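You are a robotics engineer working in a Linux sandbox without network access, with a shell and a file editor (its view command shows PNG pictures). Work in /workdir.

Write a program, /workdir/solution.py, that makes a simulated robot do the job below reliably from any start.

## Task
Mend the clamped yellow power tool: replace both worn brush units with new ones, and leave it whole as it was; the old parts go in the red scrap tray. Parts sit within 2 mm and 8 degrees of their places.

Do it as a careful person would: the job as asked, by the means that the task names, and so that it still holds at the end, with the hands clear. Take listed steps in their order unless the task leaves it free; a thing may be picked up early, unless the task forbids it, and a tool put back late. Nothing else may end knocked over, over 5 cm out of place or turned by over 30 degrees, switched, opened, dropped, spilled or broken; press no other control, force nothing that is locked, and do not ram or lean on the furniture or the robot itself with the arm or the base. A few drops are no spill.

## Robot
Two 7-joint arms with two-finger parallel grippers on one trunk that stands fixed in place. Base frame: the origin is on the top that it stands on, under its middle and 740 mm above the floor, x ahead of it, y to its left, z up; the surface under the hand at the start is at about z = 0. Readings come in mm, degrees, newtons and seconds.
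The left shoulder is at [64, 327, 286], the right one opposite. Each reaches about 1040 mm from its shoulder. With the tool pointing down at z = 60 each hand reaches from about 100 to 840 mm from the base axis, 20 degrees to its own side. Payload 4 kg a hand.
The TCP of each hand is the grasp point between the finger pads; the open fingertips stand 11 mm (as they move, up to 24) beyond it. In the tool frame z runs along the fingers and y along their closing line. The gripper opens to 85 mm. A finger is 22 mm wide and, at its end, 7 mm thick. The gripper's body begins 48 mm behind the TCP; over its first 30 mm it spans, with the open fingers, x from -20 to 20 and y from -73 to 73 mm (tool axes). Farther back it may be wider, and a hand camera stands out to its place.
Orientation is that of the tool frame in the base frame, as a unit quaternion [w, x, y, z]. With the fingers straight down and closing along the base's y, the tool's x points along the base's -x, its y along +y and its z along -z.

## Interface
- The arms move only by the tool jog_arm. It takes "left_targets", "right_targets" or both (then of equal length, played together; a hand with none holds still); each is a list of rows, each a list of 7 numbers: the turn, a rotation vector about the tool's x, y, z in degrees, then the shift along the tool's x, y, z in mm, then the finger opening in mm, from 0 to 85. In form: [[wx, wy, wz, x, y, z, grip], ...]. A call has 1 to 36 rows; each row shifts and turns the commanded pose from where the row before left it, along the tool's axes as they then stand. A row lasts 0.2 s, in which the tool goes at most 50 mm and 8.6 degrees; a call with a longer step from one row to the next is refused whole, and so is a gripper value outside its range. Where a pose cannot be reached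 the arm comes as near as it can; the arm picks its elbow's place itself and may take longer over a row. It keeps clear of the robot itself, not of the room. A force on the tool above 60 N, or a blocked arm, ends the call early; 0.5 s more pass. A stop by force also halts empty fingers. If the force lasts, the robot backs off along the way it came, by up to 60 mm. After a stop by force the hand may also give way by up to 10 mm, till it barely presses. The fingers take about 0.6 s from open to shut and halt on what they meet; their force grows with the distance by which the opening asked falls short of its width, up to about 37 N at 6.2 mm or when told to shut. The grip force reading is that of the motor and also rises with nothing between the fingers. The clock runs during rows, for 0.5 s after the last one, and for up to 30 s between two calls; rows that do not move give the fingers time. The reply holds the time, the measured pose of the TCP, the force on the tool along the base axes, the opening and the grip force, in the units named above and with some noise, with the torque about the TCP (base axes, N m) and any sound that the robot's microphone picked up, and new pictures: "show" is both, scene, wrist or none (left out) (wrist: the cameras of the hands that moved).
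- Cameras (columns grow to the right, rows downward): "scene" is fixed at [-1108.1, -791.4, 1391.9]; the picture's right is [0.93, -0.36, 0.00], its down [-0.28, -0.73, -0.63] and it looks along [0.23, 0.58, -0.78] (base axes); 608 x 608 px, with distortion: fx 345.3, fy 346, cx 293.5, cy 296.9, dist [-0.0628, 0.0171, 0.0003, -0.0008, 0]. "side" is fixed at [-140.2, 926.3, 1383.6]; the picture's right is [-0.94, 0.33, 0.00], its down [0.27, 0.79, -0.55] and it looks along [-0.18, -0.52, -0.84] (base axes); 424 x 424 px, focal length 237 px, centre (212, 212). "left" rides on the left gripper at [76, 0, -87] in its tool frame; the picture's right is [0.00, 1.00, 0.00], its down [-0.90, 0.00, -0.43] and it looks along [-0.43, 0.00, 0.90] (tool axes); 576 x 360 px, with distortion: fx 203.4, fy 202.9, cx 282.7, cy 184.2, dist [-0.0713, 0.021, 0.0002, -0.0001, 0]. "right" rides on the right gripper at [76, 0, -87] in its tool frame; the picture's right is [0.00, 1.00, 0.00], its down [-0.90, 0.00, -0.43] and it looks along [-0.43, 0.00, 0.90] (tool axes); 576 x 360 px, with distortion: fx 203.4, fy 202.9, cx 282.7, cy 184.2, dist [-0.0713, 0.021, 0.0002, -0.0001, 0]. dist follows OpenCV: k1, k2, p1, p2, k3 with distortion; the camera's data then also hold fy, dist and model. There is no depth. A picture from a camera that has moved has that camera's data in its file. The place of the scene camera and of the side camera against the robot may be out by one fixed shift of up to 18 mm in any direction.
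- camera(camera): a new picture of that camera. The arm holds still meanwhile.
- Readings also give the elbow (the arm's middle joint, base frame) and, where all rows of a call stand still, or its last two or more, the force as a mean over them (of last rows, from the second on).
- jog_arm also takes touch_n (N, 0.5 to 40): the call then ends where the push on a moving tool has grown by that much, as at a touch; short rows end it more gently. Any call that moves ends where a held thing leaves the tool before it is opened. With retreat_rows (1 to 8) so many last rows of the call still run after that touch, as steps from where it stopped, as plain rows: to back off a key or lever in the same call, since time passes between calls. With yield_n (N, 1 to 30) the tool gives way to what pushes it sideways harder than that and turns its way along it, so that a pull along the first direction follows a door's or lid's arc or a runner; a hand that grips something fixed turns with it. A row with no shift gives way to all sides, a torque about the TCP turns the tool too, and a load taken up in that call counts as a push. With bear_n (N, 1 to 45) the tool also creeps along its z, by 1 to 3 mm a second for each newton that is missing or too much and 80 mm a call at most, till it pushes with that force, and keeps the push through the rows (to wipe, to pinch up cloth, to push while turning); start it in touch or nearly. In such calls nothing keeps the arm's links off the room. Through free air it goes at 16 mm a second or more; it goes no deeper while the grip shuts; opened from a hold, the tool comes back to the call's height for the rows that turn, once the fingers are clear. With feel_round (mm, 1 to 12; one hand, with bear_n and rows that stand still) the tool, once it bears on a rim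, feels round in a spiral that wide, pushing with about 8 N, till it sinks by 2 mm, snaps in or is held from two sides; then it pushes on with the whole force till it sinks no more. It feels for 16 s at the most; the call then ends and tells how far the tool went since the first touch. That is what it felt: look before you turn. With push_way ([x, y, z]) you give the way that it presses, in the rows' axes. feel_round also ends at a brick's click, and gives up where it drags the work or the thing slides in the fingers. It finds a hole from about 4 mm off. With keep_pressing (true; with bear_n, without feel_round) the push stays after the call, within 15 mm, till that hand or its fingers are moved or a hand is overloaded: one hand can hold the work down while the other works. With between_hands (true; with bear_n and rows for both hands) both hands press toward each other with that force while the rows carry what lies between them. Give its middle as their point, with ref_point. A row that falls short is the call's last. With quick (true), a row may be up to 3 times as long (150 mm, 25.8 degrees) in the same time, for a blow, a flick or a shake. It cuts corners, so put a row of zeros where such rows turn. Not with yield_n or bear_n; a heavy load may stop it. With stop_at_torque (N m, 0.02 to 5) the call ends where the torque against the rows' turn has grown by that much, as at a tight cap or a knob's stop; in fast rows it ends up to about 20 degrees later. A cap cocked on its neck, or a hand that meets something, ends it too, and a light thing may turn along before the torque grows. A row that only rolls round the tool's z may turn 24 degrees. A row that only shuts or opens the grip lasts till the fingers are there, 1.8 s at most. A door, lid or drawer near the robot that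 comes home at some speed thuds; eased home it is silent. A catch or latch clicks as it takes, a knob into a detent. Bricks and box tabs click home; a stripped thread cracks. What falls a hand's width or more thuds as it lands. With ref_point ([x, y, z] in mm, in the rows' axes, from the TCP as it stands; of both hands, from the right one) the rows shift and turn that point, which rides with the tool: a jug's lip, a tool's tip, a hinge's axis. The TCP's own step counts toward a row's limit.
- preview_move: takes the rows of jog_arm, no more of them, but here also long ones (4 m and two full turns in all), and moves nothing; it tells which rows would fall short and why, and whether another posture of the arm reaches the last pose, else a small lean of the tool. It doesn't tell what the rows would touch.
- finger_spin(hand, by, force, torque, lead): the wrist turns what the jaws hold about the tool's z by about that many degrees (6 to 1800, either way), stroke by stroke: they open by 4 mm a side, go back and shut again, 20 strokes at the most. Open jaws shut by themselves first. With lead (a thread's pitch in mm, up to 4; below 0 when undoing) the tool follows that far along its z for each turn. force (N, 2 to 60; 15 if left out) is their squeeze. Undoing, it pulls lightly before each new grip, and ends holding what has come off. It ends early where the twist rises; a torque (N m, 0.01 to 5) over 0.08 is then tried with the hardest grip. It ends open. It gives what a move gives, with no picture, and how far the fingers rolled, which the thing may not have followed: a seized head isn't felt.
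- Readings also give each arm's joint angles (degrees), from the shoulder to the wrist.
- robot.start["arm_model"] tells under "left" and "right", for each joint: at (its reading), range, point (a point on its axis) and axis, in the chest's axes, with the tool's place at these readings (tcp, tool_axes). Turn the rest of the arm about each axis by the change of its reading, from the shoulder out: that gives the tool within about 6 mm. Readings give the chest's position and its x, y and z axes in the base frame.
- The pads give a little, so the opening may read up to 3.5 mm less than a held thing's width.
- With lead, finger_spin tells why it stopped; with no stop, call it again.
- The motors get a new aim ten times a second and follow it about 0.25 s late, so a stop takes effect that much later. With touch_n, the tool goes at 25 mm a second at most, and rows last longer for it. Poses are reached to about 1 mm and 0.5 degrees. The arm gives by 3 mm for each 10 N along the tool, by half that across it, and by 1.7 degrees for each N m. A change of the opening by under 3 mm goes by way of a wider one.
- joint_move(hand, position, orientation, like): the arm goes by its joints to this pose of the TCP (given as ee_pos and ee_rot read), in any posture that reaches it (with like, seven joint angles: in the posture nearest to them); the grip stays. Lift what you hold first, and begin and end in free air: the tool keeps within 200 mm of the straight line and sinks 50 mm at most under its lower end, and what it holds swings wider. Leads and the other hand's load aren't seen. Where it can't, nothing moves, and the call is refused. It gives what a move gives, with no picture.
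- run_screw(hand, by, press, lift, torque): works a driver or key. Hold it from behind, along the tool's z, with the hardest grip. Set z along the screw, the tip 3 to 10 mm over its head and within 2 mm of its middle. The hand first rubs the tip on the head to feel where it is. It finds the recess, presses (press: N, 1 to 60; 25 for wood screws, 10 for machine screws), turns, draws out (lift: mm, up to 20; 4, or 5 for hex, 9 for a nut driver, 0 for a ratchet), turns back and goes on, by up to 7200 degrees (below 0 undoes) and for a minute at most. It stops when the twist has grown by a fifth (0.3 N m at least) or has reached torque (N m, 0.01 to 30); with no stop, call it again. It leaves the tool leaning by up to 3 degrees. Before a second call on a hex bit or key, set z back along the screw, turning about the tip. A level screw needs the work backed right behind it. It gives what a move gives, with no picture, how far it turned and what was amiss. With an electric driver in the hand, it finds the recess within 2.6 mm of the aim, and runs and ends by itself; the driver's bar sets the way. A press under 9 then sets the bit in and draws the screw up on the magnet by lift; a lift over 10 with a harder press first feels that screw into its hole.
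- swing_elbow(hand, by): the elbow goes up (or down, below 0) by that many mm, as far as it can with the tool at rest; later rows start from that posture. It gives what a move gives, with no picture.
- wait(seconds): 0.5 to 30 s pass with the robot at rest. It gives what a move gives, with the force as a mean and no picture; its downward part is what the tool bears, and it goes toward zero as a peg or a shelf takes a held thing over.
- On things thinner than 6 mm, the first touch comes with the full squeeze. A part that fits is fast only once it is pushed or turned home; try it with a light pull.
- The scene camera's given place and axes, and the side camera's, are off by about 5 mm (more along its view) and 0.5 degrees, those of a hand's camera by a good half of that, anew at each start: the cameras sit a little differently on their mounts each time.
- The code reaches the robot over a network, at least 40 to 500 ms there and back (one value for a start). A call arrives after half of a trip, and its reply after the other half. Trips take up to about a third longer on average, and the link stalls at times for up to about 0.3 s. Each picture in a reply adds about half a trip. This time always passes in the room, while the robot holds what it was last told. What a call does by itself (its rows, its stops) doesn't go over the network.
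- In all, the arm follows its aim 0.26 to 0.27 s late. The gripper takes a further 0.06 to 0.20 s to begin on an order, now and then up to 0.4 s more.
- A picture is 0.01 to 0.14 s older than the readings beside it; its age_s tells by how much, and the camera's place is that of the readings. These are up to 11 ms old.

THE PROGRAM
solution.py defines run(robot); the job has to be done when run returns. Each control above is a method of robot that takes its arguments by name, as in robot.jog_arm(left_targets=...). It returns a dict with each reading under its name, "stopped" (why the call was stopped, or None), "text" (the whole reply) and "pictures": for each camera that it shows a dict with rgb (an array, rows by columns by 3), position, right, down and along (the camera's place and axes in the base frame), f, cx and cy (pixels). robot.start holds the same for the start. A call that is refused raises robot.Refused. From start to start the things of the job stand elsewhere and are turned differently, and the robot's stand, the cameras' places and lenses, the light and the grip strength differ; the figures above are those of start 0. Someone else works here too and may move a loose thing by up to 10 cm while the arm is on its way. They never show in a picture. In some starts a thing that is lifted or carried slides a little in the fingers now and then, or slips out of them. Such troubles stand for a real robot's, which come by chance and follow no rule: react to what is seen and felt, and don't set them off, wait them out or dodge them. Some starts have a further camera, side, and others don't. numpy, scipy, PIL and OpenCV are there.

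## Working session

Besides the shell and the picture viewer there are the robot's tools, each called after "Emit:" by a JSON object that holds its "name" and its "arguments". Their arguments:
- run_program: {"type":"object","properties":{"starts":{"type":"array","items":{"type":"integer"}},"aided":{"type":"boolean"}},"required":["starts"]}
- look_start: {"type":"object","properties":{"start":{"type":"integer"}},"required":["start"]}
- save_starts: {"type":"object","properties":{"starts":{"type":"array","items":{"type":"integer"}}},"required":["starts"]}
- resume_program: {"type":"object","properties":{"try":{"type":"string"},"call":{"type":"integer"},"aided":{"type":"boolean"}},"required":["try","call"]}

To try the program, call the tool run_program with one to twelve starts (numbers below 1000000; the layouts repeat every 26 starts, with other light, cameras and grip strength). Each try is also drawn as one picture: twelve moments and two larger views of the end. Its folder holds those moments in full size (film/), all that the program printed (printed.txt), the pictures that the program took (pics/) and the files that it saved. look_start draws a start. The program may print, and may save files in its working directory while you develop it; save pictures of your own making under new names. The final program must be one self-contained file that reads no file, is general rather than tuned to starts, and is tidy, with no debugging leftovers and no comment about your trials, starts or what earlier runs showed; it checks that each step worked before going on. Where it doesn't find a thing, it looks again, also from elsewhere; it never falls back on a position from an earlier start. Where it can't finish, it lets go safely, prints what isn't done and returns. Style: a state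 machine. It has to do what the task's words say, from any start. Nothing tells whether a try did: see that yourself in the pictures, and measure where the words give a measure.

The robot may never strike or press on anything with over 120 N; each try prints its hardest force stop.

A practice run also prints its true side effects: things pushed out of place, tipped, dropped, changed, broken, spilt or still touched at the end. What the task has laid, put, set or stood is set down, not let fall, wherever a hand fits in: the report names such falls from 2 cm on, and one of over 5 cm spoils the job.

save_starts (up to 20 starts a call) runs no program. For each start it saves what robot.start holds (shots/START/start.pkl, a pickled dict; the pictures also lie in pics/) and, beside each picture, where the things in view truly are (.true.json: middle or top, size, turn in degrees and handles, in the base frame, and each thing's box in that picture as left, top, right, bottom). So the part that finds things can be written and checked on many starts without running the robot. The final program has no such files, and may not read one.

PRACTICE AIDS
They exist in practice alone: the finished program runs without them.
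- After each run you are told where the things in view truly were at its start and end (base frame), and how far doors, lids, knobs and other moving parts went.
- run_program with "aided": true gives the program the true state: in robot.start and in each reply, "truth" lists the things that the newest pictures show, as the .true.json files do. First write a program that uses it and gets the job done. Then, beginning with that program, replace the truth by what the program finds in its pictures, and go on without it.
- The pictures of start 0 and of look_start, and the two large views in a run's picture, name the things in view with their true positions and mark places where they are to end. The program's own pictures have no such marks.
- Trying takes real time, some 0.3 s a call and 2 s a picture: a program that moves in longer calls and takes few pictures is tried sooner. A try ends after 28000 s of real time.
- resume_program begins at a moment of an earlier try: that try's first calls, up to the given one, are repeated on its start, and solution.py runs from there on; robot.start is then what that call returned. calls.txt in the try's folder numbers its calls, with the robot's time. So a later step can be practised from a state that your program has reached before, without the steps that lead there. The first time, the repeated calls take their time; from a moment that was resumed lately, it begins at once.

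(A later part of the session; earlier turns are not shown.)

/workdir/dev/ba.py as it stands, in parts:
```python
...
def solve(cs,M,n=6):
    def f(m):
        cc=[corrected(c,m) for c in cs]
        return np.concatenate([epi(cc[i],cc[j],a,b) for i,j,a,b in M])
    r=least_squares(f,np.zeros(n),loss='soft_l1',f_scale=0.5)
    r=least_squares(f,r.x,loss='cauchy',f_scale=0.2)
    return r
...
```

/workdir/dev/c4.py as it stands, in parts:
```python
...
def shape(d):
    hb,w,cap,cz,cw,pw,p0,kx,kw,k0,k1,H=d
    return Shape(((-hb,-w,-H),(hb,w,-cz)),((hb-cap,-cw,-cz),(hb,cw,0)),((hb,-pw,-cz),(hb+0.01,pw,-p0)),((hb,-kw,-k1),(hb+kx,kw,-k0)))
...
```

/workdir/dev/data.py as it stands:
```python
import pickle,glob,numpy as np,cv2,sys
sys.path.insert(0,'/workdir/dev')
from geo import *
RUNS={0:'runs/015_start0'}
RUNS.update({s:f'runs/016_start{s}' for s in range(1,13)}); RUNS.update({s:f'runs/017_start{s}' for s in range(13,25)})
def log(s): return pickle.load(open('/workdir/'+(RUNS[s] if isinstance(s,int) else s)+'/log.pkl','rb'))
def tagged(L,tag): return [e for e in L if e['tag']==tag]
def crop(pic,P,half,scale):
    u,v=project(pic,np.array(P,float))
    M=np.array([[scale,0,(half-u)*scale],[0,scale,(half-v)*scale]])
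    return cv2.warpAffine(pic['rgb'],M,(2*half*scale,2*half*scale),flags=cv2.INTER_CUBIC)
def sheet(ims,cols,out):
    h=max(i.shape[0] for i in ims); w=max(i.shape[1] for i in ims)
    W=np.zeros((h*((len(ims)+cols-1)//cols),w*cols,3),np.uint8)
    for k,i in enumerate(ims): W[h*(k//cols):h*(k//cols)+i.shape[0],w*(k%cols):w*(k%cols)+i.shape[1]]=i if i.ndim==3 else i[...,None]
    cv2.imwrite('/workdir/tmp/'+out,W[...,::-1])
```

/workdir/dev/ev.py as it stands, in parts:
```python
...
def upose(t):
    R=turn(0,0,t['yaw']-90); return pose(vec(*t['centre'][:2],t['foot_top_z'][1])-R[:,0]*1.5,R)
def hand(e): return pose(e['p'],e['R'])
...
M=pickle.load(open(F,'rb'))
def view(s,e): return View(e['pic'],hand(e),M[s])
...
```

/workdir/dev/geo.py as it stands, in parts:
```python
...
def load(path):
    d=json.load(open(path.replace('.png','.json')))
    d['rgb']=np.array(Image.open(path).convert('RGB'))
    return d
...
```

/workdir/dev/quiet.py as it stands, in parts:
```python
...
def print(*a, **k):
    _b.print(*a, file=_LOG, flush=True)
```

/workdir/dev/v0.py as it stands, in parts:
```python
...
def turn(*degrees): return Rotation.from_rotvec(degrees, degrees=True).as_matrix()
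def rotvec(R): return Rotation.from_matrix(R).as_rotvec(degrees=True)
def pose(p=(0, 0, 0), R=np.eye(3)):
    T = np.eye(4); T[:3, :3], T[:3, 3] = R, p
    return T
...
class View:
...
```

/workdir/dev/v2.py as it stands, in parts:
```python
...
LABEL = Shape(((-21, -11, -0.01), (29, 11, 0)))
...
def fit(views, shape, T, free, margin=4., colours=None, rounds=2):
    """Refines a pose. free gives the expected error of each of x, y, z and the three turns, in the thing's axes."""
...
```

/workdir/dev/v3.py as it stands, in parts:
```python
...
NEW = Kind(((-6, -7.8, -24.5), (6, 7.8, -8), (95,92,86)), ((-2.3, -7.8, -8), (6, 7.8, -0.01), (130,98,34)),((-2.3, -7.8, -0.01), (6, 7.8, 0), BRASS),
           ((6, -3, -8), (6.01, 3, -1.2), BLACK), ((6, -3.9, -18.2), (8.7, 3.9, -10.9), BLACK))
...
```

View /workdir/tmp/m1.png

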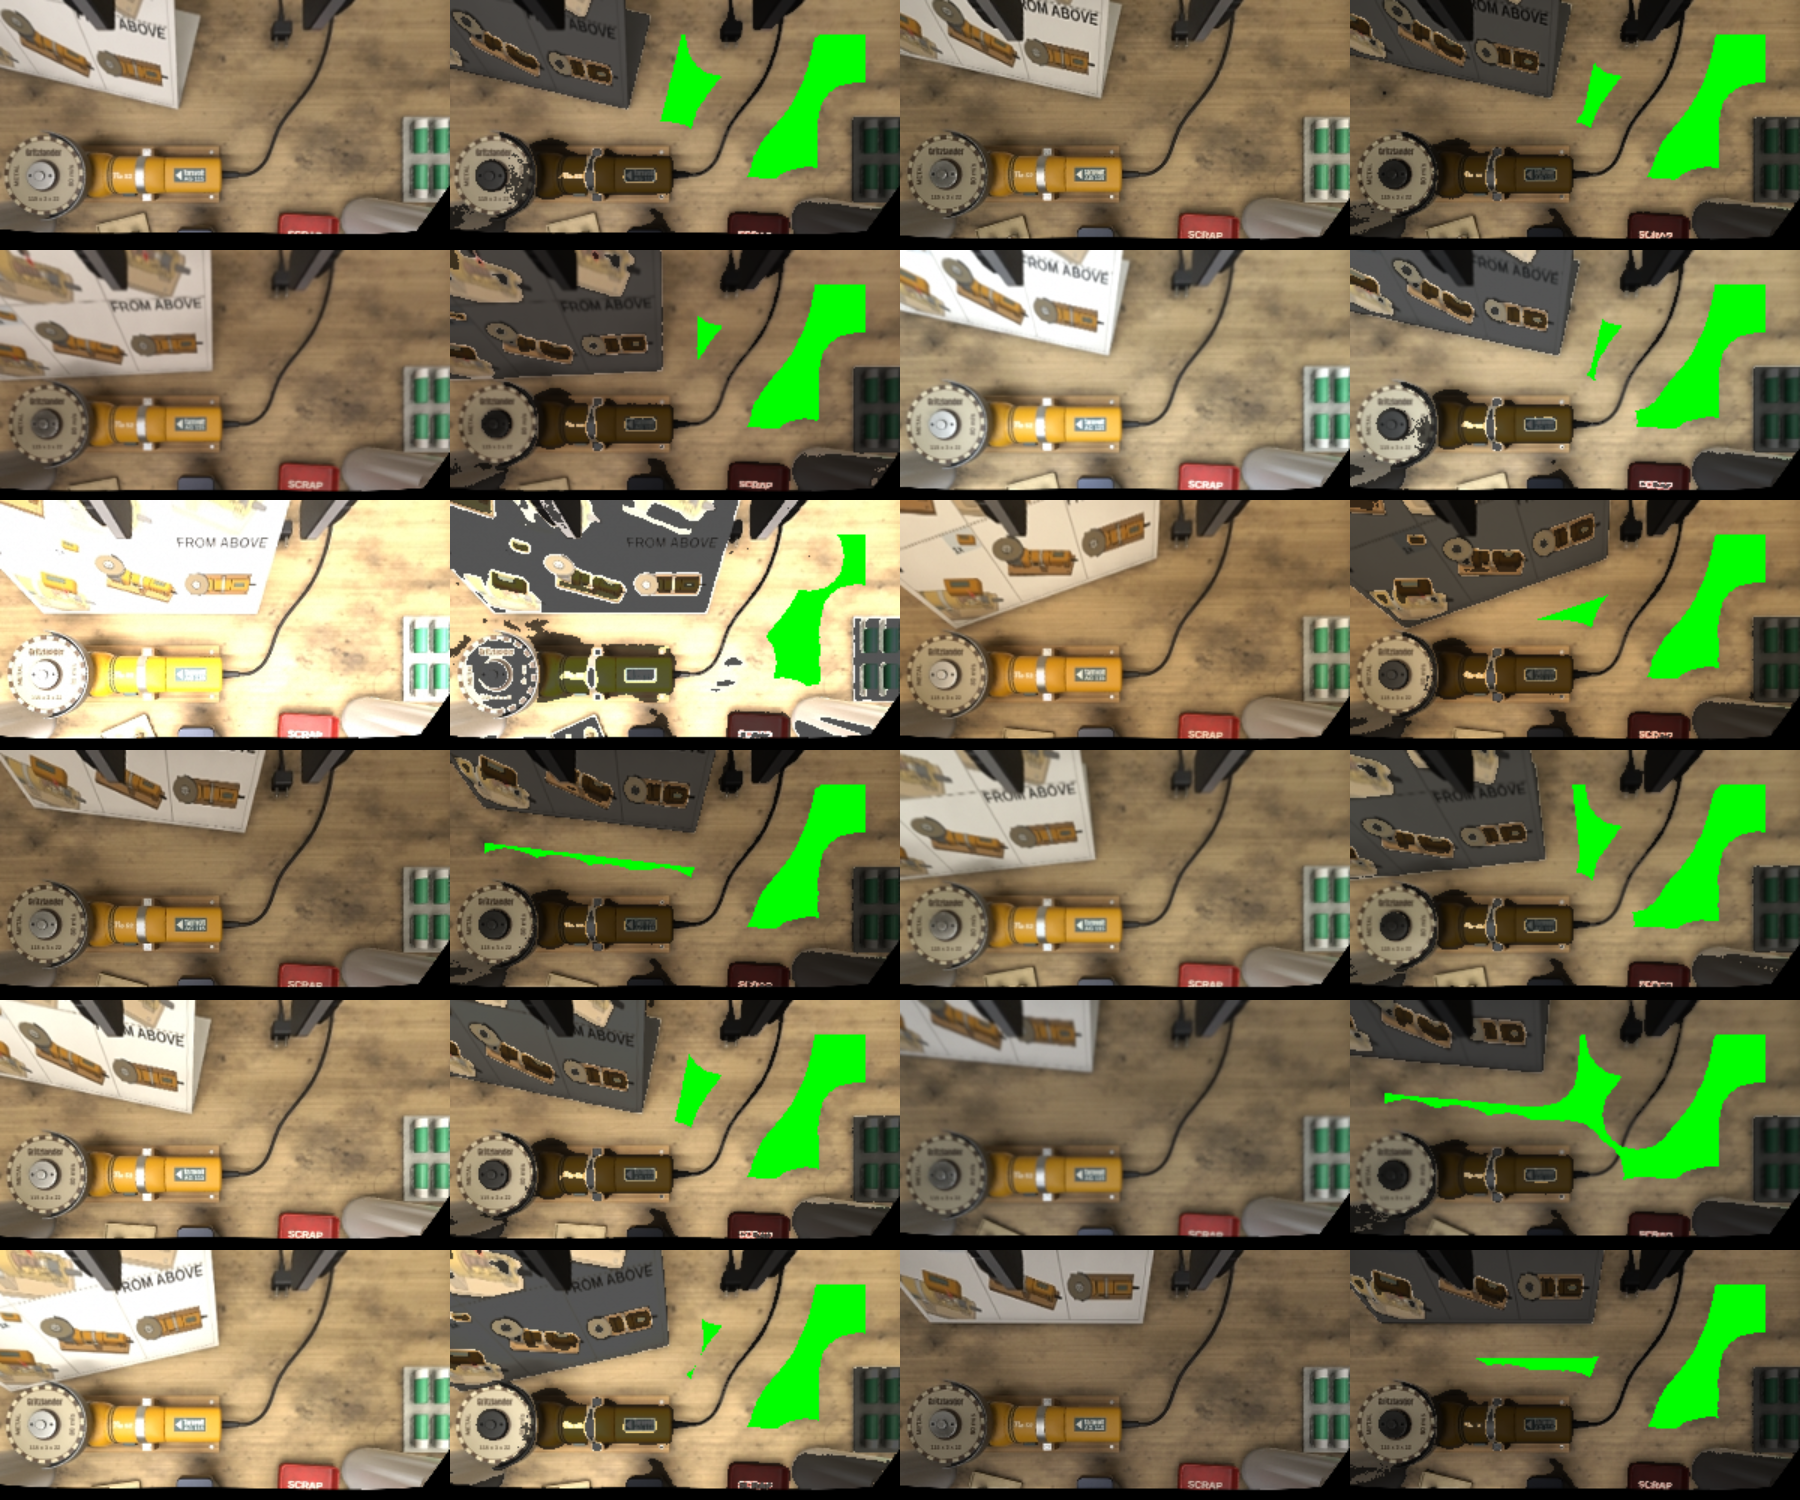

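```bash
cd /workdir/dev; cat > c17.py <<'E'
from ev import *
from v3 import *
YB=vec((1,),(0,),(-1,)); FL=np.diag([1,-1,-1.])
for s in range(25):
    L=log(s)
    if not tagged(L,'end'): continue
    home,q=fit([view(s,e) for e in L[1:7]],LABEL,pose((151,5.7,82.4),turn(0,0,90)),(5,5,5,0,0,5),5,YB)
    end,q=fit([view(s,e) for e in L[-2:]],LABEL,home,(5,5,5,0,5,5),5,YB)
    o=[]
    for tag in ('cover_over','cover_on'):
        e=tagged(L,tag)[0]
        T,q=fit([view(s,e)],LABEL,hand(e)@pose((1,0,-3),FL),(5,5,5,5,5,5),5,YB,3); D=inv(home)@T; o+=[D[:3,3],rotvec(D[:3,:3]).round(1)]
    put,q=fit([view(s,tagged(L,t)[0]) for t in ('cover_put','cover_far','cover_near2')],LABEL,pose((330,-329,26),turn(0,0,90)),(5,5,5,0,5,5),5,YB)
    D=inv(home)@end
    z=[]
    for k,(near,gr,ov) in enumerate(zip(tagged(L,'new_near'),tagged(L,'new_gripped'),tagged(L,'new_over'))):
        t=min([t for t in near['truth'] if 'new brush' in t['name']],key=lambda t:np.linalg.norm(vec(*t['centre'])-near['p'])); U=upose(t)
        T1,q=fit([view(s,near)],NEW,U@pose((0,0,-0.5)),(3,3,0,0,0,10),3)
        H=inv(hand(gr))@T1; H=pose((H[0,3],0,H[2,3]),FL)
        for e in (gr,ov):
            T,q=fit([View(e['pic'],np.eye(4),M[s])],NEW,H,(0,0,3,0,0,0),-1.5,rounds=3); z.append(T[2,3]-H[2,3])
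        z.append(tagged(L,'new_in')[k]['p'][2]-71-H[2,3])
    print(s,'over',*o,'end',D[:3,3],rotvec(D[:3,:3]).round(1),'put z %.1f'%put[2,3],np.round(z,1))
E
python c17.py
```

```text
0 over [0.76 0.6  4.11] [ 0.9 -1.2 -0.3] [ 0.13 -0.1  -0.77] [ 1.1 -0.5 -0.3] end [ 0.14 -0.19 -0.66] [-0.  0. -0.] put z 25.4 [ 0.1  0.1 -0.5  0.1  0.6 -0.1]
1 over [1.38 0.23 9.29] [ 0.7 -0.5  0.1] [ 0.38 -0.18  0.82] [ 0.7 -0.6  0.1] end [-0.06 -0.05 -0.19] [-0.  -0.1 -0.2] put z 27.1 [-0.3 -0.6 -1.4 -0.2 -0.6 -0.4]
2 over [ 1.59  0.4  10.18] [ 1.  -0.7 -0.2] [ 0.83 -0.    0.21] [ 1.1 -0.6 -0.3] end [ 0.05 -0.11 -0.38] [ 0.   0.6 -0. ] put z 26.8 [-0.8 -0.8 -0.7 -1.1 -0.9  8.3]
3 over [ 1.18 -0.15  9.81] [ 1.  -0.5  0.1] [0.43 0.08 0.12] [ 0.7 -0.6 -0.1] end [0.18 0.04 0.16] [ 0.  -0.2  0.3] put z 26.7 [-0.4  2.4  1.2 -0.8 -0.7 -0.5]
4 over [ 0.13 -1.75  4.09] [ 5.  -0.5 -0.2] [ 0.19 -1.5   2.88] [ 4.4 -0.6 -0.2] end [-0.41  0.05  1.39] [0.  0.5 0.1] put z 26.5 [ 0.1 -0.1 -0.7 -1.2  0.1  0.9]
5 over [ 1.7  -0.3   8.94] [ 1.2 -0.5 -0.4] [ 0.88 -0.17  0.61] [ 1.3 -0.4 -0.2] end [ 0.18 -0.23  0.38] [ 0.   0.4 -0. ] put z 26.8 [-0.6 -0.7 -0.8 -0.1  0.3 -0.8]
6 over [0.93 0.63 8.35] [-0.3 -0.   0.1] [ 0.09  0.09 -0.07] [ 0.  -0.2  0.1] end [0.06 0.08 0.22] [ 0.  -0.5  0.1] put z 25.1 [ 0.   0.1 -0.7 -0.6 -0.2 -0.8]
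7 over [1.28 0.42 9.16] [ 2.  -0.9 -0.1] [ 0.95 -0.06  1.01] [ 1.8 -0.8 -0.2] end [ 0.14 -0.08  0.28] [0.  0.5 0. ] put z 27.0 [-0.5 -0.5 -0.8  0.  -0.5 -0.7]
8 over [0.95 0.51 8.65] [ 2.2 -0.4 -0.8] [ 0.38  0.09 -0.08] [ 2.4 -0.5 -0.9] end [ 0.28 -0.06 -0.35] [ 0.   0.2 -0.3] put z 26.2 [ 0.1  1.5  0.8 -1.3 -1.  -1. ]
9 over [-0.05  0.2   8.26] [ 0.5 -0.5 -0.2] [ 0.25  0.06 -0.26] [ 0.8 -0.4 -0.2] end [-0.19 -0.22 -0.19] [-0.   0.3  0. ] put z 26.3 [-0.4  0.6  0.2 -0.2 -0.1 -0.6]
10 over [-0.34 -0.05  8.95] [ 0.7 -1.  -0.6] [0.27 0.05 0.55] [ 0.4 -1.  -0.4] end [ 0.12 -0.02  0.32] [ 0.  -0.4 -0.1] put z 27.0 [-0.4 -0.4 -0.3 -0.8 -0.9 -0.4]
11 over [0.94 0.01 8.3 ] [ 1.2 -0.8 -0.1] [ 0.42 -0.22  0.13] [ 1.  -0.9 -0.1] end [-0.25 -0.13 -0.74] [0.  0.3 0.2] put z 26.5 [ 0.2  0.  -0.6 -0.5 -0.4 -0.7]
12 over [ 1.47 -0.15  6.79] [ 2.5 -0.5 -0.4] [ 0.65 -0.05  0.77] [ 1.  -0.4 -0.4] end [ 0.07 -0.05 -0.26] [ 0.   0.4 -0.2] put z 27.1 [-1.2  0.4 -0.2 -0.  -0.1 -0.4]
13 over [ 1.33 -0.2   8.18] [ 1.7  0.2 -0.3] [0.23 0.03 0.39] [ 1.6 -0.5 -0.3] end [0.2  0.28 0.17] [ 0.   0.2 -0.1] put z 27.5 [-0.8 -0.9 -0.9 -0.6 -0.6 -0.4]
14 over [-1.13 -1.26  9.23] [ 1.3 -0.2 -0.3] [0.57 0.1  0.92] [ 0.7 -0.6 -0.1] end [ 0.28 -0.1   0.61] [-0.  -0.1 -0. ] put z 26.8 [-1.4 -1.3 -0.8 -0.9 -0.8 -0.6]
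15 over [ 0.49 -1.66 10.46] [ 0.7 -0.6 -0.4] [0.41 0.13 0.46] [ 0.8 -0.6 -0.4] end [0.35 0.02 0.56] [-0.  -0.3 -0.1] put z 27.0 [ 0.1 -0.6 -1.   0.3 -0.3 -0.9]
17 over [0.12 0.06 8.  ] [ 0.6 -0.9 -0.2] [0.59 0.14 0.72] [ 1.2 -0.6 -0.2] end [ 0.03 -0.09  0.65] [-0. -0.  0.] put z 26.6 [-0.7 -0.8 -0.6 -0.4 -0.5 -0.6]
18 over [0.84 0.12 8.73] [ 1.  -0.7 -0.2] [0.16 0.08 0.03] [ 1.3 -0.5 -0.4] end [ 0.18 -0.05 -0.07] [-0.  -0.2 -0. ] put z 26.6 [-0.3 -0.5 -0.6 -1.  -0.8 -0.5]
19 over [-1.37  1.    7.27] [ 0.4 -0.7 -0.5] [ 0.42  0.09 -0.23] [ 1.  -0.5 -0.6] end [-0.06  0.12 -0.53] [ 0.  -0.3 -0.1] put z 25.8 [-0.3  0.1 -0.7  0.   0.3 -0.6]
20 over [ 0.38 -0.14  9.47] [ 0.2 -1.2 -0.3] [0.69 0.12 0.97] [ 0.7 -0.7 -0.3] end [0.11 0.12 0.54] [ 0.  -0.1 -0.1] put z 26.8 [-0.9 -0.9 -0.7 -1.3 -1.2 -0.9]
22 over [ 0.24 -0.45  8.21] [ 1.9 -0.5 -0.2] [ 0.45  0.07 -0.38] [ 1.7 -0.5 -0.2] end [-0.08 -0.05 -0.66] [0.  0.3 0.2] put z 26.1 [-0.5 -0.6 -0.6  0.2  0.5 -0.7]
23 over [1.52 0.73 9.33] [ 0.6 -0.3 -0.2] [0.59 0.2  0.72] [ 0.8 -0.3 -0.2] end [ 0.3  -0.08  1.03] [-0.   0.3 -0.1] put z 27.1 [-0.9 -1.  -0.5 -0.2 -0.6 -0.6]
24 over [ 1.31 -1.23  9.39] [ 0.8 -0.7 -0. ] [0.36 0.01 0.12] [ 0.8 -0.7 -0.2] end [-0.02 -0.02 -0.21] [ 0.  -0.1 -0.1] put z 26.7 [-0.8 -0.2 -0.4 -0.4 -0.8 -0.6]
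```

```bash
mkdir -p /workdir/src; cd /workdir/src; cat > a_base.py <<'E'
"""Replaces both brush units of the clamped angle grinder, with the right arm and the camera on it.

Lengths are in mm and angles in degrees; a pose is a 4 x 4 matrix in the base frame unless said otherwise.
"""
import functools
import itertools

import cv2
import numpy as np
from numpy.linalg import inv, norm
from scipy.optimize import least_squares
from scipy.spatial.transform import Rotation, Slerp
from scipy.special import ndtr


# ---------------------------------------------------------------- geometry

def vec(*values):
    return np.array(values, float)


def unit(v):
    return v / norm(v, axis=-1, keepdims=True)


def turn(*degrees):
    return Rotation.from_rotvec(degrees, degrees=True).as_matrix()


def rotvec(R):
    return Rotation.from_matrix(R[:3, :3]).as_rotvec(degrees=True)


def pose(place=(0, 0, 0), R=np.eye(3)):
    T = np.eye(4)
    T[:3, :3], T[:3, 3] = R, place
    return T


def apply(T, points):
    return np.asarray(points, float) @ T[:3, :3].T + T[:3, 3]


def raised(T, by):
    return pose((0, 0, by)) @ T


def gap(a, b):
    """The distance and the angle between two poses."""
    return norm(a[:3, 3] - b[:3, 3]), norm(rotvec(inv(a) @ b))


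def grid(xs, ys, z):
    return np.stack(np.meshgrid(xs, ys, [z], indexing='ij'), -1)[:, :, 0].astype(float)


class Shape:
    """A thing made of boxes, each given by its low and its high corner in the thing's own frame."""

    def __init__(self, *boxes):
        self.boxes = [(vec(*low), vec(*high)) for low, high in boxes]
        self.corners = np.array([corner for box in self.boxes for corner in itertools.product(*zip(*box))])
        self.middle = (self.corners.min(0) + self.corners.max(0)) / 2

    def resting(self, R, spot):
        """The pose in which it rests on a spot when turned by R."""
        middle = R @ self.middle
        return pose(spot - (middle[0], middle[1], (self.corners @ R[2]).min()), R)

    def spot(self, T):
        """The spot that it rests on in the pose T."""
        return np.r_[apply(T, self.middle)[:2], apply(T, self.corners)[:, 2].min()]

    def distance(self, points):
        return np.min([norm(points - np.clip(points, low, high), axis=-1) for low, high in self.boxes], 0)

    def faces(self, eye):
        """The faces seen from a place in the thing's frame, box by box from the back to the front."""
        def order(a, b):
            (low_a, high_a), (low_b, high_b) = self.boxes[a], self.boxes[b]
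            k = int(np.argmax(np.r_[low_b - high_a, low_a - high_b]))
            return np.sign(high_a[k] - eye[k] if k < 3 else eye[k - 3] - high_b[k - 3])

        layers = []
        for index in sorted(range(len(self.boxes)), key=functools.cmp_to_key(order)):
            low, high = self.boxes[index]
            quads = []
            for axis in range(3):
                u, v = (axis + 1) % 3, (axis + 2) % 3
                if not low[axis] <= eye[axis] <= high[axis] and min((high - low)[[u, v]]) > 0.1:
                    quad = np.tile(np.clip(eye, low, high), (4, 1))
                    quad[:, u], quad[:, v] = (low[u], high[u], high[u], low[u]), (low[v], low[v], high[v], high[v])
                    quads.append(quad if eye[axis] < low[axis] else quad[::-1])
            if quads:
                layers.append((index, np.array(quads)))
        return layers

    def paint(self, view, T, pixels, blur, layers=None):
        """How much of each pixel each face fills, and the box that each face belongs to."""
        layers = layers or self.faces(apply(inv(T), view.eye))
        corners = view.project(apply(T, np.concatenate([quads for _, quads in layers])))
        along = unit(np.roll(corners, -1, 1) - corners + 1e-9)
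        inward = np.stack([-along[..., 1], along[..., 0]], -1)
        inside = ndtr((inward @ pixels.T - (inward * corners).sum(-1)[..., None]) / blur)
        fill = np.clip(inside[:, :2] + inside[:, 2:] - 1, 0, 1).prod(1)
        first = 0
        for _, quads in layers:
            fill[:first] *= np.clip(1 - fill[first:first + len(quads)].sum(0), 0, 1)
            first += len(quads)
        return fill.T, np.array([index for index, quads in layers for _ in quads])


class Kind(Shape):
    """A thing to look for. Each of its parts is a box followed by the colours that the box may show."""

    def __init__(self, name, *parts):
        super().__init__(*[part[:2] for part in parts])
        self.name = name
        self.looks = [np.array(colours, float) for colours in itertools.product(*[part[2:] for part in parts])]


# ---------------------------------------------------------------- the things of the job

WOOD, RED, BLACK, SOOT = (150, 125, 88), (160, 32, 36), (38, 38, 38), (58, 54, 50)

# A brush unit's origin is on top of it, over the middle of its body; x points to the carbon.
NEW = Kind('new brush unit',
           ((-6, -7.8, -24.5), (6, 7.8, -8), (95, 92, 86)),
           ((-2.3, -7.8, -8), (6, 7.8, -0.01), (130, 98, 34)),
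           ((-2.3, -7.8, -0.01), (6, 7.8, 0), (160, 122, 42), (235, 195, 85), (255, 250, 200)),
           ((6, -3, -8), (6.01, 3, -1.2), BLACK),
           ((6, -3.9, -18.2), (8.7, 3.9, -10.9), BLACK))
WORN = Kind('worn brush unit', ((-6, -7.8, -24.5), (6, 7.8, -8), SOOT), ((-2.3, -7.8, -8), (6, 7.8, 0), SOOT))
TRAY = Kind('scrap tray', ((-55, -42.5, -22), (55, 42.5, 0), RED))
TRAY_FLOOR = 4

# The cover's origin is the middle of its top; x follows the arrow on its label, to the grinder's head.
COVER = Kind('tail cover',
             ((-44.5, -27, -26.3), (44.5, 27, -0.03), (205, 145, 30)),
             ((-21, -11, -0.03), (29, 11, -0.02), (65, 82, 80)),
             ((-18, -9, -0.02), (14, 9, -0.01), (165, 168, 155)),
             ((17, -4, -0.02), (24, 4, -0.01), (235, 230, 210)))
LABEL = Shape(((-21, -11, -0.01), (29, 11, 0)))
COVER_CROWN = 2.4           # a fingertip meets the cover this far below the label's level
TAIL_LEVEL = 56             # height over the bench of the rim that the cover sits on

# The grinder (board, body, clamp, disc) and its two seated brush units, in the frame of its shut cover.
GRINDER = Shape(((-46, -54, -83), (250, 54, -67)), ((-50, -36, -67), (245, 36, 6)),
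                ((75, -50, -67), (100, 50, -22)), ((145, -64, 6), (275, 64, 32)))
POCKETS = [pose((11.3, -18.5, -11.4), turn(0, 0, 90)), pose((11.3, 18.5, -11.4), turn(0, 0, -90))]

UPRIGHT = [np.eye(3)]
ANY_SIDE = UPRIGHT + [turn(90, 0, 0), turn(-90, 0, 0), turn(0, 90, 0), turn(0, -90, 0), turn(180, 0, 0)]

E
cat > b_vision.py <<'E'

# ---------------------------------------------------------------- vision

class View:
    """A picture of the hand's camera, placed by the hand's pose and the camera's pose on the hand."""

    def __init__(self, picture, hand, mount):
        self.rgb, self.hand = picture['rgb'], hand
        self.K = vec((picture['f'], 0, picture['cx'] - 0.5),
                     (0, picture.get('fy', picture['f']), picture['cy'] - 0.5), (0, 0, 1))
        self.dist = vec(*picture.get('dist', np.zeros(5)))
        self.remount(mount)

    def remount(self, mount):
        T = self.hand @ mount
        self.R, self.eye = T[:3, :3], T[:3, 3]

    def project(self, points):
        q = (np.asarray(points, float) - self.eye) @ self.R
        x, y = np.moveaxis(np.clip(q[..., :2] / np.maximum(q[..., 2:], 1e-3), -3, 3), -1, 0)
        k1, k2, p1, p2, k3 = self.dist
        r = x * x + y * y
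        s = 1 + r * (k1 + r * (k2 + r * k3))
        x, y = x * s + 2 * p1 * x * y + p2 * (r + 2 * x * x), y * s + 2 * p2 * x * y + p1 * (r + 2 * y * y)
        return np.stack([x, y], -1) * self.K.diagonal()[:2] + self.K[:2, 2]

    def bearings(self, pixels):
        flat = cv2.undistortPointsIter(np.asarray(pixels, float).reshape(-1, 1, 2), self.K, self.dist, None, None,
                                       (cv2.TERM_CRITERIA_COUNT, 20, 0)).reshape(-1, 2)
        return unit(np.c_[flat, np.ones(len(flat))])

    def on_level(self, pixel, z):
        ray = self.R @ self.bearings(pixel)[0]
        return self.eye + ray * (z - self.eye[2]) / min(ray[2], -1e-3)

    def sample(self, points):
        """The colours at a grid of points; black where they are out of sight."""
        uv = self.project(points).astype(np.float32)
        return cv2.remap(self.rgb, uv[..., 0], uv[..., 1], cv2.INTER_CUBIC)

    def colour(self, T, xs, ys):
        """The median colour of a patch of the plane z = 0 of the pose T."""
        return np.median(self.sample(apply(T, grid(np.linspace(*xs, 7), np.linspace(*ys, 7), 0))), (0, 1))


def calibrate(views, mount):
    """The camera's pose on the hand that makes the views agree, and how many matched features bear it out."""
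    sift = cv2.SIFT_create(contrastThreshold=0.015, enable_precise_upscale=True)
    found = []
    for view in views:
        grey = cv2.cvtColor(view.rgb, cv2.COLOR_RGB2GRAY)
        above_fingers = np.zeros_like(grey)
        above_fingers[4:int(0.6 * len(grey)), 4:-4] = 255
        keys, descriptors = sift.detectAndCompute(grey, above_fingers)
        if len(keys) > 1:
            found.append((view, view.bearings([key.pt for key in keys]), descriptors))
    pairs = []
    for (a, rays_a, of_a), (b, rays_b, of_b) in itertools.combinations(found, 2):
        good = [m for m, rival in cv2.BFMatcher().knnMatch(of_a, of_b, k=2) if m.distance < 0.7 * rival.distance]
        if len(good) >= 5 and norm(a.eye - b.eye) > 25:
            pairs.append((a, b, rays_a[[m.queryIdx for m in good]], rays_b[[m.trainIdx for m in good]]))
    if not pairs:
        return mount, 0

    def misses(x):
        """By how many pixels each pair of matched rays fails to meet."""
        for view in views:
            view.remount(mount @ pose(x[:3], turn(*x[3:])))
        out = []
        for a, b, rays_a, rays_b in pairs:
            rays_a, rays_b = rays_a @ a.R.T, rays_b @ b.R.T
            across_a, across_b = np.cross(b.eye - a.eye, rays_a), np.cross(b.eye - a.eye, rays_b)
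            out.append(a.K[0, 0] * (across_a * rays_b).sum(1) / np.sqrt((across_a ** 2 + across_b ** 2).sum(1)))
        return np.concatenate(out)

    x = np.zeros(6)
    for scale in (3., 0.7, 0.2):
        x = least_squares(misses, x, loss='cauchy', f_scale=scale).x
    return mount @ pose(x[:3], turn(*x[3:])), int((np.abs(misses(x)) < 0.5).sum())


def tones(rgb):
    """Brightness, yellowness and redness on a log scale, so that the light only adds a constant."""
    return (np.log(rgb + 12.) @ vec((0.2, 0.5, 1), (0.2, 0.5, -1), (0.2, -1, 0))).astype(np.float32)


def distinct(hits, kind):
    """Of (likeness, pose) pairs that lie on one another, the best one; the best of all comes first."""
    kept = []
    for likeness, T in sorted(hits, key=lambda hit: -hit[0]):
        if all(norm(kind.spot(T) - kind.spot(other)) > 0.6 * norm(np.ptp(kind.corners, axis=0)) for _, other in kept):
            kept.append((likeness, T))
    return kept


def match(view, kind, stances, spot, reach, least, yaw_step=15, ground=WOOD):
    """The resting poses within reach of a spot whose drawing is at least so much like the picture."""
    play = np.abs(view.project(spot + reach * vec((1, 0, 0), (0, 1, 0))) - view.project(spot)).max(0)
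    span = np.ptp(view.project(spot + kind.corners), axis=0).max()
    step = int(np.clip(span / 20, 1, 8))
    border = max(2.5, 11 * view.K[0, 0] / norm(spot - view.eye) / step)
    height, width = np.array(view.rgb.shape[:2]) // step
    scene = tones(cv2.resize(view.rgb[:height * step, :width * step], (width, height), interpolation=cv2.INTER_AREA))
    hits = []
    for stance, yaw in itertools.product(stances, range(0, 360, yaw_step)):
        T = kind.resting(turn(0, 0, yaw) @ stance, spot)
        corners = view.project(apply(T, kind.corners)) / step
        low, high = np.floor(corners.min(0) - border).astype(int), np.ceil(corners.max(0) + border).astype(int)
        start = np.maximum(low - play / step, 0).astype(int)
        stop = np.minimum(high + play / step, (width, height)).astype(int)
        if (stop - start < high - low).any():
            continue
        pixels = np.mgrid[low[1]:high[1], low[0]:high[0]][::-1].reshape(2, -1).T * step + (step - 1) / 2
        fill, owner = kind.paint(view, T, pixels, 0.4 + 0.5 * step)
        drawings = [tones(fill @ (look[owner] - ground) + ground).reshape(*(high - low)[::-1], 3)
                    for look in kind.looks]
        window = scene[start[1]:stop[1], start[0]:stop[0]]
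        likeness = np.max([cv2.matchTemplate(window, drawing, cv2.TM_CCOEFF_NORMED) for drawing in drawings], 0)
        middle = apply(T, kind.middle)
        while likeness.max() >= least:
            _, best, _, at = cv2.minMaxLoc(likeness)
            seen = view.on_level(view.project(middle) + (start + at - low) * step, middle[2])
            hits.append((best, pose(seen - middle) @ T))
            cv2.circle(likeness, at, int(0.6 * span / step) + 1, -1, -1)
    return distinct(hits, kind)


def scan(view, kind, stances, level, least):
    """Like match, over all of a level that the view shows beyond the fingers."""
    height, width = view.rgb.shape[:2]
    hits = []
    for pixel in itertools.product(np.linspace(0.07, 0.93, 9) * width, np.linspace(0.09, 0.55, 4) * height):
        spot = view.on_level(pixel, level)
        far = norm(spot - view.eye)
        if far < 1.7 * (view.eye[2] - level):
            hits += match(view, kind, stances, spot, 0.19 * far, least, yaw_step=30)
    return distinct(hits, kind)


class Patch:
    """The pixels of a view on a thing and a margin round it, taken as flat faces before a smooth ground."""

    def __init__(self, view, shape, T, margin, mix):
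        self.view, self.shape = view, shape
        self.layers = shape.faces(apply(inv(T), view.eye))
        corners = view.project(apply(T, shape.corners))
        size = view.rgb.shape[1::-1]
        low = np.clip(corners.min(0) - margin - 2, 0, size).astype(int)
        high = np.clip(corners.max(0) + margin + 3, 0, size).astype(int)
        pixels = np.mgrid[low[0]:high[0], low[1]:high[1]].reshape(2, -1).T
        filled = shape.paint(view, T, pixels, abs(margin), self.layers)[0].sum(1)
        self.pixels = pixels[filled > (0.16 if margin > 0 else 0.84)]
        self.values = view.rgb[self.pixels[:, 1], self.pixels[:, 0]] @ mix
        self.ramp = np.c_[np.ones(len(self.pixels)), (self.pixels - corners.mean(0)) / 20]

    def misfit(self, T, blur):
        """What the best colours leave unexplained; faces of one box are kept alike."""
        fill, owner = self.shape.paint(self.view, T, self.pixels, blur, self.layers)
        A = np.c_[fill @ np.eye(len(self.shape.boxes))[owner], (1 - fill.sum(1))[:, None] * self.ramp, fill]
        ridge = np.r_[np.full(A.shape[1] - len(owner), 1e-3), np.full(len(owner), 2.)]
        return (A @ np.linalg.solve(A.T @ A + np.diag(ridge), A.T @ self.values) - self.values).ravel()

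    def contrast(self):
        return (self.values - self.ramp @ np.linalg.lstsq(self.ramp, self.values, rcond=None)[0]).ravel()


def fit(views, shape, T, play, margin=3., mix=np.eye(3) - 0.6 * np.outer(WOOD, WOOD) / np.dot(WOOD, WOOD)):
    """Refines a pose and tells what share of the pictures' contrast it explains.

    play is the error to expect along and about each of the thing's axes, 0 where there is none. mix turns rgb
    into the channels to compare; by default it plays down the shadows on the bench.
    """
    free = np.flatnonzero(play)

    def placed(x):
        change = np.zeros(6)
        change[free] = x[:-1]
        return T @ pose(change[:3], turn(*change[3:]))

    def misfit(x):
        return np.concatenate([patch.misfit(placed(x), x[-1]) for patch in patches] + [12 * x[:-1] / vec(*play)[free]])

    x = np.r_[np.zeros(len(free)), 1.]
    bounds = np.r_[np.full(len(free), -25), 0.45], np.r_[np.full(len(free), 25), 2.]
    for _ in range(3):
        patches = [Patch(view, shape, placed(x), margin, mix) for view in views]
        patches = [patch for patch in patches if len(patch.pixels) > 30]
        if not patches:
            return T, 0.
        x = least_squares(misfit, x, bounds=bounds, loss='soft_l1', f_scale=8., ftol=1e-4, max_nfev=20).x
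    return placed(x), 1 - (misfit(x) ** 2).sum() / (1 + sum((patch.contrast() ** 2).sum() for patch in patches))


def fit_cover(views, T, play):
    """Like fit, for the cover: the label's edges give its place, and the arrow which way it points."""
    def arrow(T):
        return sum(view.colour(T, (18, 21), (-3, 3))[1] - view.colour(T, (24, 27), (side * 6, side * 8))[1]
                   for view in views for side in (1, -1))

    T, explained = fit(views, LABEL, T, play, margin=5., mix=vec((1,), (0,), (-1,)))
    return max(T, T @ pose(2 * LABEL.middle * (1, 0, 0), turn(0, 0, 180)), key=arrow), explained


def bare_spots(view):
    """Spots on the bench with the width of bare wood that the view shows round each of them."""
    cell = 3
    spots = grid(np.arange(0, 600, cell), np.arange(-600, 600, cell), 0)
    rgb = view.sample(spots)
    shades = tones(rgb)
    bare = (np.abs(shades - np.median(shades[rgb.max(-1) > 0], 0)) < (0.3, 0.17, 0.24)).all(-1)
    room = cell * cv2.distanceTransform(np.pad(bare, 1).astype(np.uint8), cv2.DIST_L2, 5)[1:-1, 1:-1]
    return spots[::8, ::8].reshape(-1, 3), room[::8, ::8].ravel()

E
cat > c_arm.py <<'E'

# ---------------------------------------------------------------- the arm

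DOWN = np.diag([-1., 1., -1.])          # the tool's axes with the fingers down, closing along the base's y
ON_TOP = np.diag([1., -1., -1.])        # the axes of a thing held from above, in the tool's frame
FINGERTIP = 24.1                        # how far the shut fingers reach beyond the TCP
SHOULDERS = vec((64, -327), (64, 327))
WRIST = [(45 * np.cos(a), 45 * np.sin(a), z) for a in np.arange(8) * np.pi / 4 for z in (-90, -140, -190)]
HAND = np.r_[grid((-20, 20), np.linspace(-73, 73, 7), -48).reshape(-1, 3), WRIST,
             Shape(((58, -22, -105), (94, 22, -75))).corners]


class Trouble(Exception):
    """A step did not work out."""


class Slipped(Trouble):
    """What was held has left the fingers."""


class Arm:
    """The right arm. aim is the pose that it was last told, pose the one that it reads."""

    def __init__(self, robot):
        self.robot = robot
        self.read(robot.start)
        self.aim, self.grip = self.pose, 85.
        self.load = self.held = self.width = None       # the kind in the fingers, its pose in the tool, its width
        picture = robot.start['pictures']['right']
        u, _, v = np.linalg.svd(vec(picture['right'], picture['down'], picture['along']).T)
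        self.mount = inv(self.pose) @ pose(picture['position'], u @ v)

    def read(self, reply):
        self.pose = pose(reply['right_ee_pos'], Rotation.from_quat(np.roll(reply['right_ee_rot'], -1)).as_matrix())
        self.opening, self.squeeze = reply['right_opening'], reply['right_grasp_force']

    def look(self):
        return View(self.robot.camera(camera='right')['pictures']['right'], self.pose, self.mount)

    def rows(self, way):
        steps = [inv(a) @ b for a, b in zip([self.aim, *way], way)]
        return [[*rotvec(step).tolist(), *step[:3, 3].tolist(), float(self.grip)] for step in steps]

    def reaches(self, way):
        return 'every row is in reach' in self.robot.preview_move(right_targets=self.rows(way))['text']

    def jog(self, way, **options):
        """Makes one call and tells whether it was stopped."""
        reply = self.robot.jog_arm(right_targets=self.rows(way), **options)
        self.read(reply)
        miss = inv(way[-1]) @ self.pose
        if reply['stopped'] or np.greater(gap(way[-1], self.pose), (3.5, 2.)).any():
            self.aim = self.pose
        elif way[-1] is not self.aim:
            self.aim = way[-1] @ pose(0.25 * miss[:3, 3], turn(*0.25 * rotvec(miss)))
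        if self.load and (self.squeeze < 6 or self.opening < self.width - 5):
            lost, self.load = self.load, None
            raise Slipped(lost)
        return bool(reply['stopped'])

    def paced(self, way, pace):
        """Poses along a way, one for each row: at most pace apart, and ever closer towards the end."""
        way = np.array([self.aim, *way])
        lengths = [max(np.multiply(gap(a, b), (1, pace / 8))) + 1e-3 for a, b in zip(way, way[1:])]
        marks = np.cumsum([0] + lengths)
        sizes = []
        while sum(sizes) < marks[-1]:
            sizes.append(min(pace, 1.5 * 1.8 ** len(sizes)))
        at = np.minimum(np.cumsum(sizes[::-1]) / sum(sizes), 1) * marks[-1]
        places = np.transpose([np.interp(at, marks, way[:, k, 3]) for k in range(3)])
        return list(map(pose, places, Slerp(marks, Rotation.from_matrix(way[:, :3, :3]))(at).as_matrix()))

    def follow(self, way, pace, **options):
        """Goes along a way, in as many calls as it takes, and tells whether it was stopped."""
        poses = self.paced(way, pace)
        return any(self.jog(poses[first:first + 36], **options) for first in range(0, len(poses), 36))

    def move(self, *way, pace=35):
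        if self.follow(way, pace) or np.greater(gap(way[-1], self.pose), (8, 4)).any():
            raise Trouble('the arm did not get where it was to go')

    def touch(self, goal, force, pace=4):
        """Goes towards a pose until it meets that force; tells how far short of the pose it ends."""
        way = unit(goal[:3, 3] - self.aim[:3, 3])
        self.follow([goal], pace, touch_n=force)
        return (goal - self.pose)[:3, 3] @ way

    def feel_round(self):
        self.jog([self.aim] * 4, bear_n=10, feel_round=4)
        self.aim = self.pose

    def back_off(self, by, pace=12):
        self.move(self.aim @ pose((0, 0, -by)), pace=pace)

    def set_fingers(self, opening):
        self.load = None
        if opening != self.grip:
            self.grip = opening
            self.jog([self.aim] * 3)

    def grasp(self, kind, held, narrowest, widest):
        """Shuts the fingers and tells whether they hold a thing of that width; if not, they open again."""
        before = self.grip
        self.set_fingers(max(narrowest - 8, 2))
        self.jog([self.aim] * 2)
        if self.squeeze > 8 and narrowest < self.opening < widest:
            self.load, self.held, self.width = kind, held, self.opening
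        else:
            self.set_fingers(before)
        return self.load is not None

    def outline(self):
        """Points on the hand and on what it holds, in the tool's frame."""
        half = self.opening / 2 + 8
        fingers = Shape(((-11, -half, -25), (11, half, FINGERTIP))).corners
        return np.vstack([HAND, fingers] + ([apply(self.held, self.load.corners)] if self.load else []))

E
```

```text
(no output)
```

```bash
cd /workdir/src; wc -l *; cat a_base.py b_vision.py c_arm.py > ../tmp/t.py; python ../tmp/t.py && echo ok; tail -12 c_arm.py
```

```text
  154 a_base.py
  213 b_vision.py
  117 c_arm.py
  484 total
ok
        if self.squeeze > 8 and narrowest < self.opening < widest:
            self.load, self.held, self.width = kind, held, self.opening
        else:
            self.set_fingers(before)
        return self.load is not None

    def outline(self):
        """Points on the hand and on what it holds, in the tool's frame."""
        half = self.opening / 2 + 8
        fingers = Shape(((-11, -half, -25), (11, half, FINGERTIP))).corners
        return np.vstack([HAND, fingers] + ([apply(self.held, self.load.corners)] if self.load else []))
```

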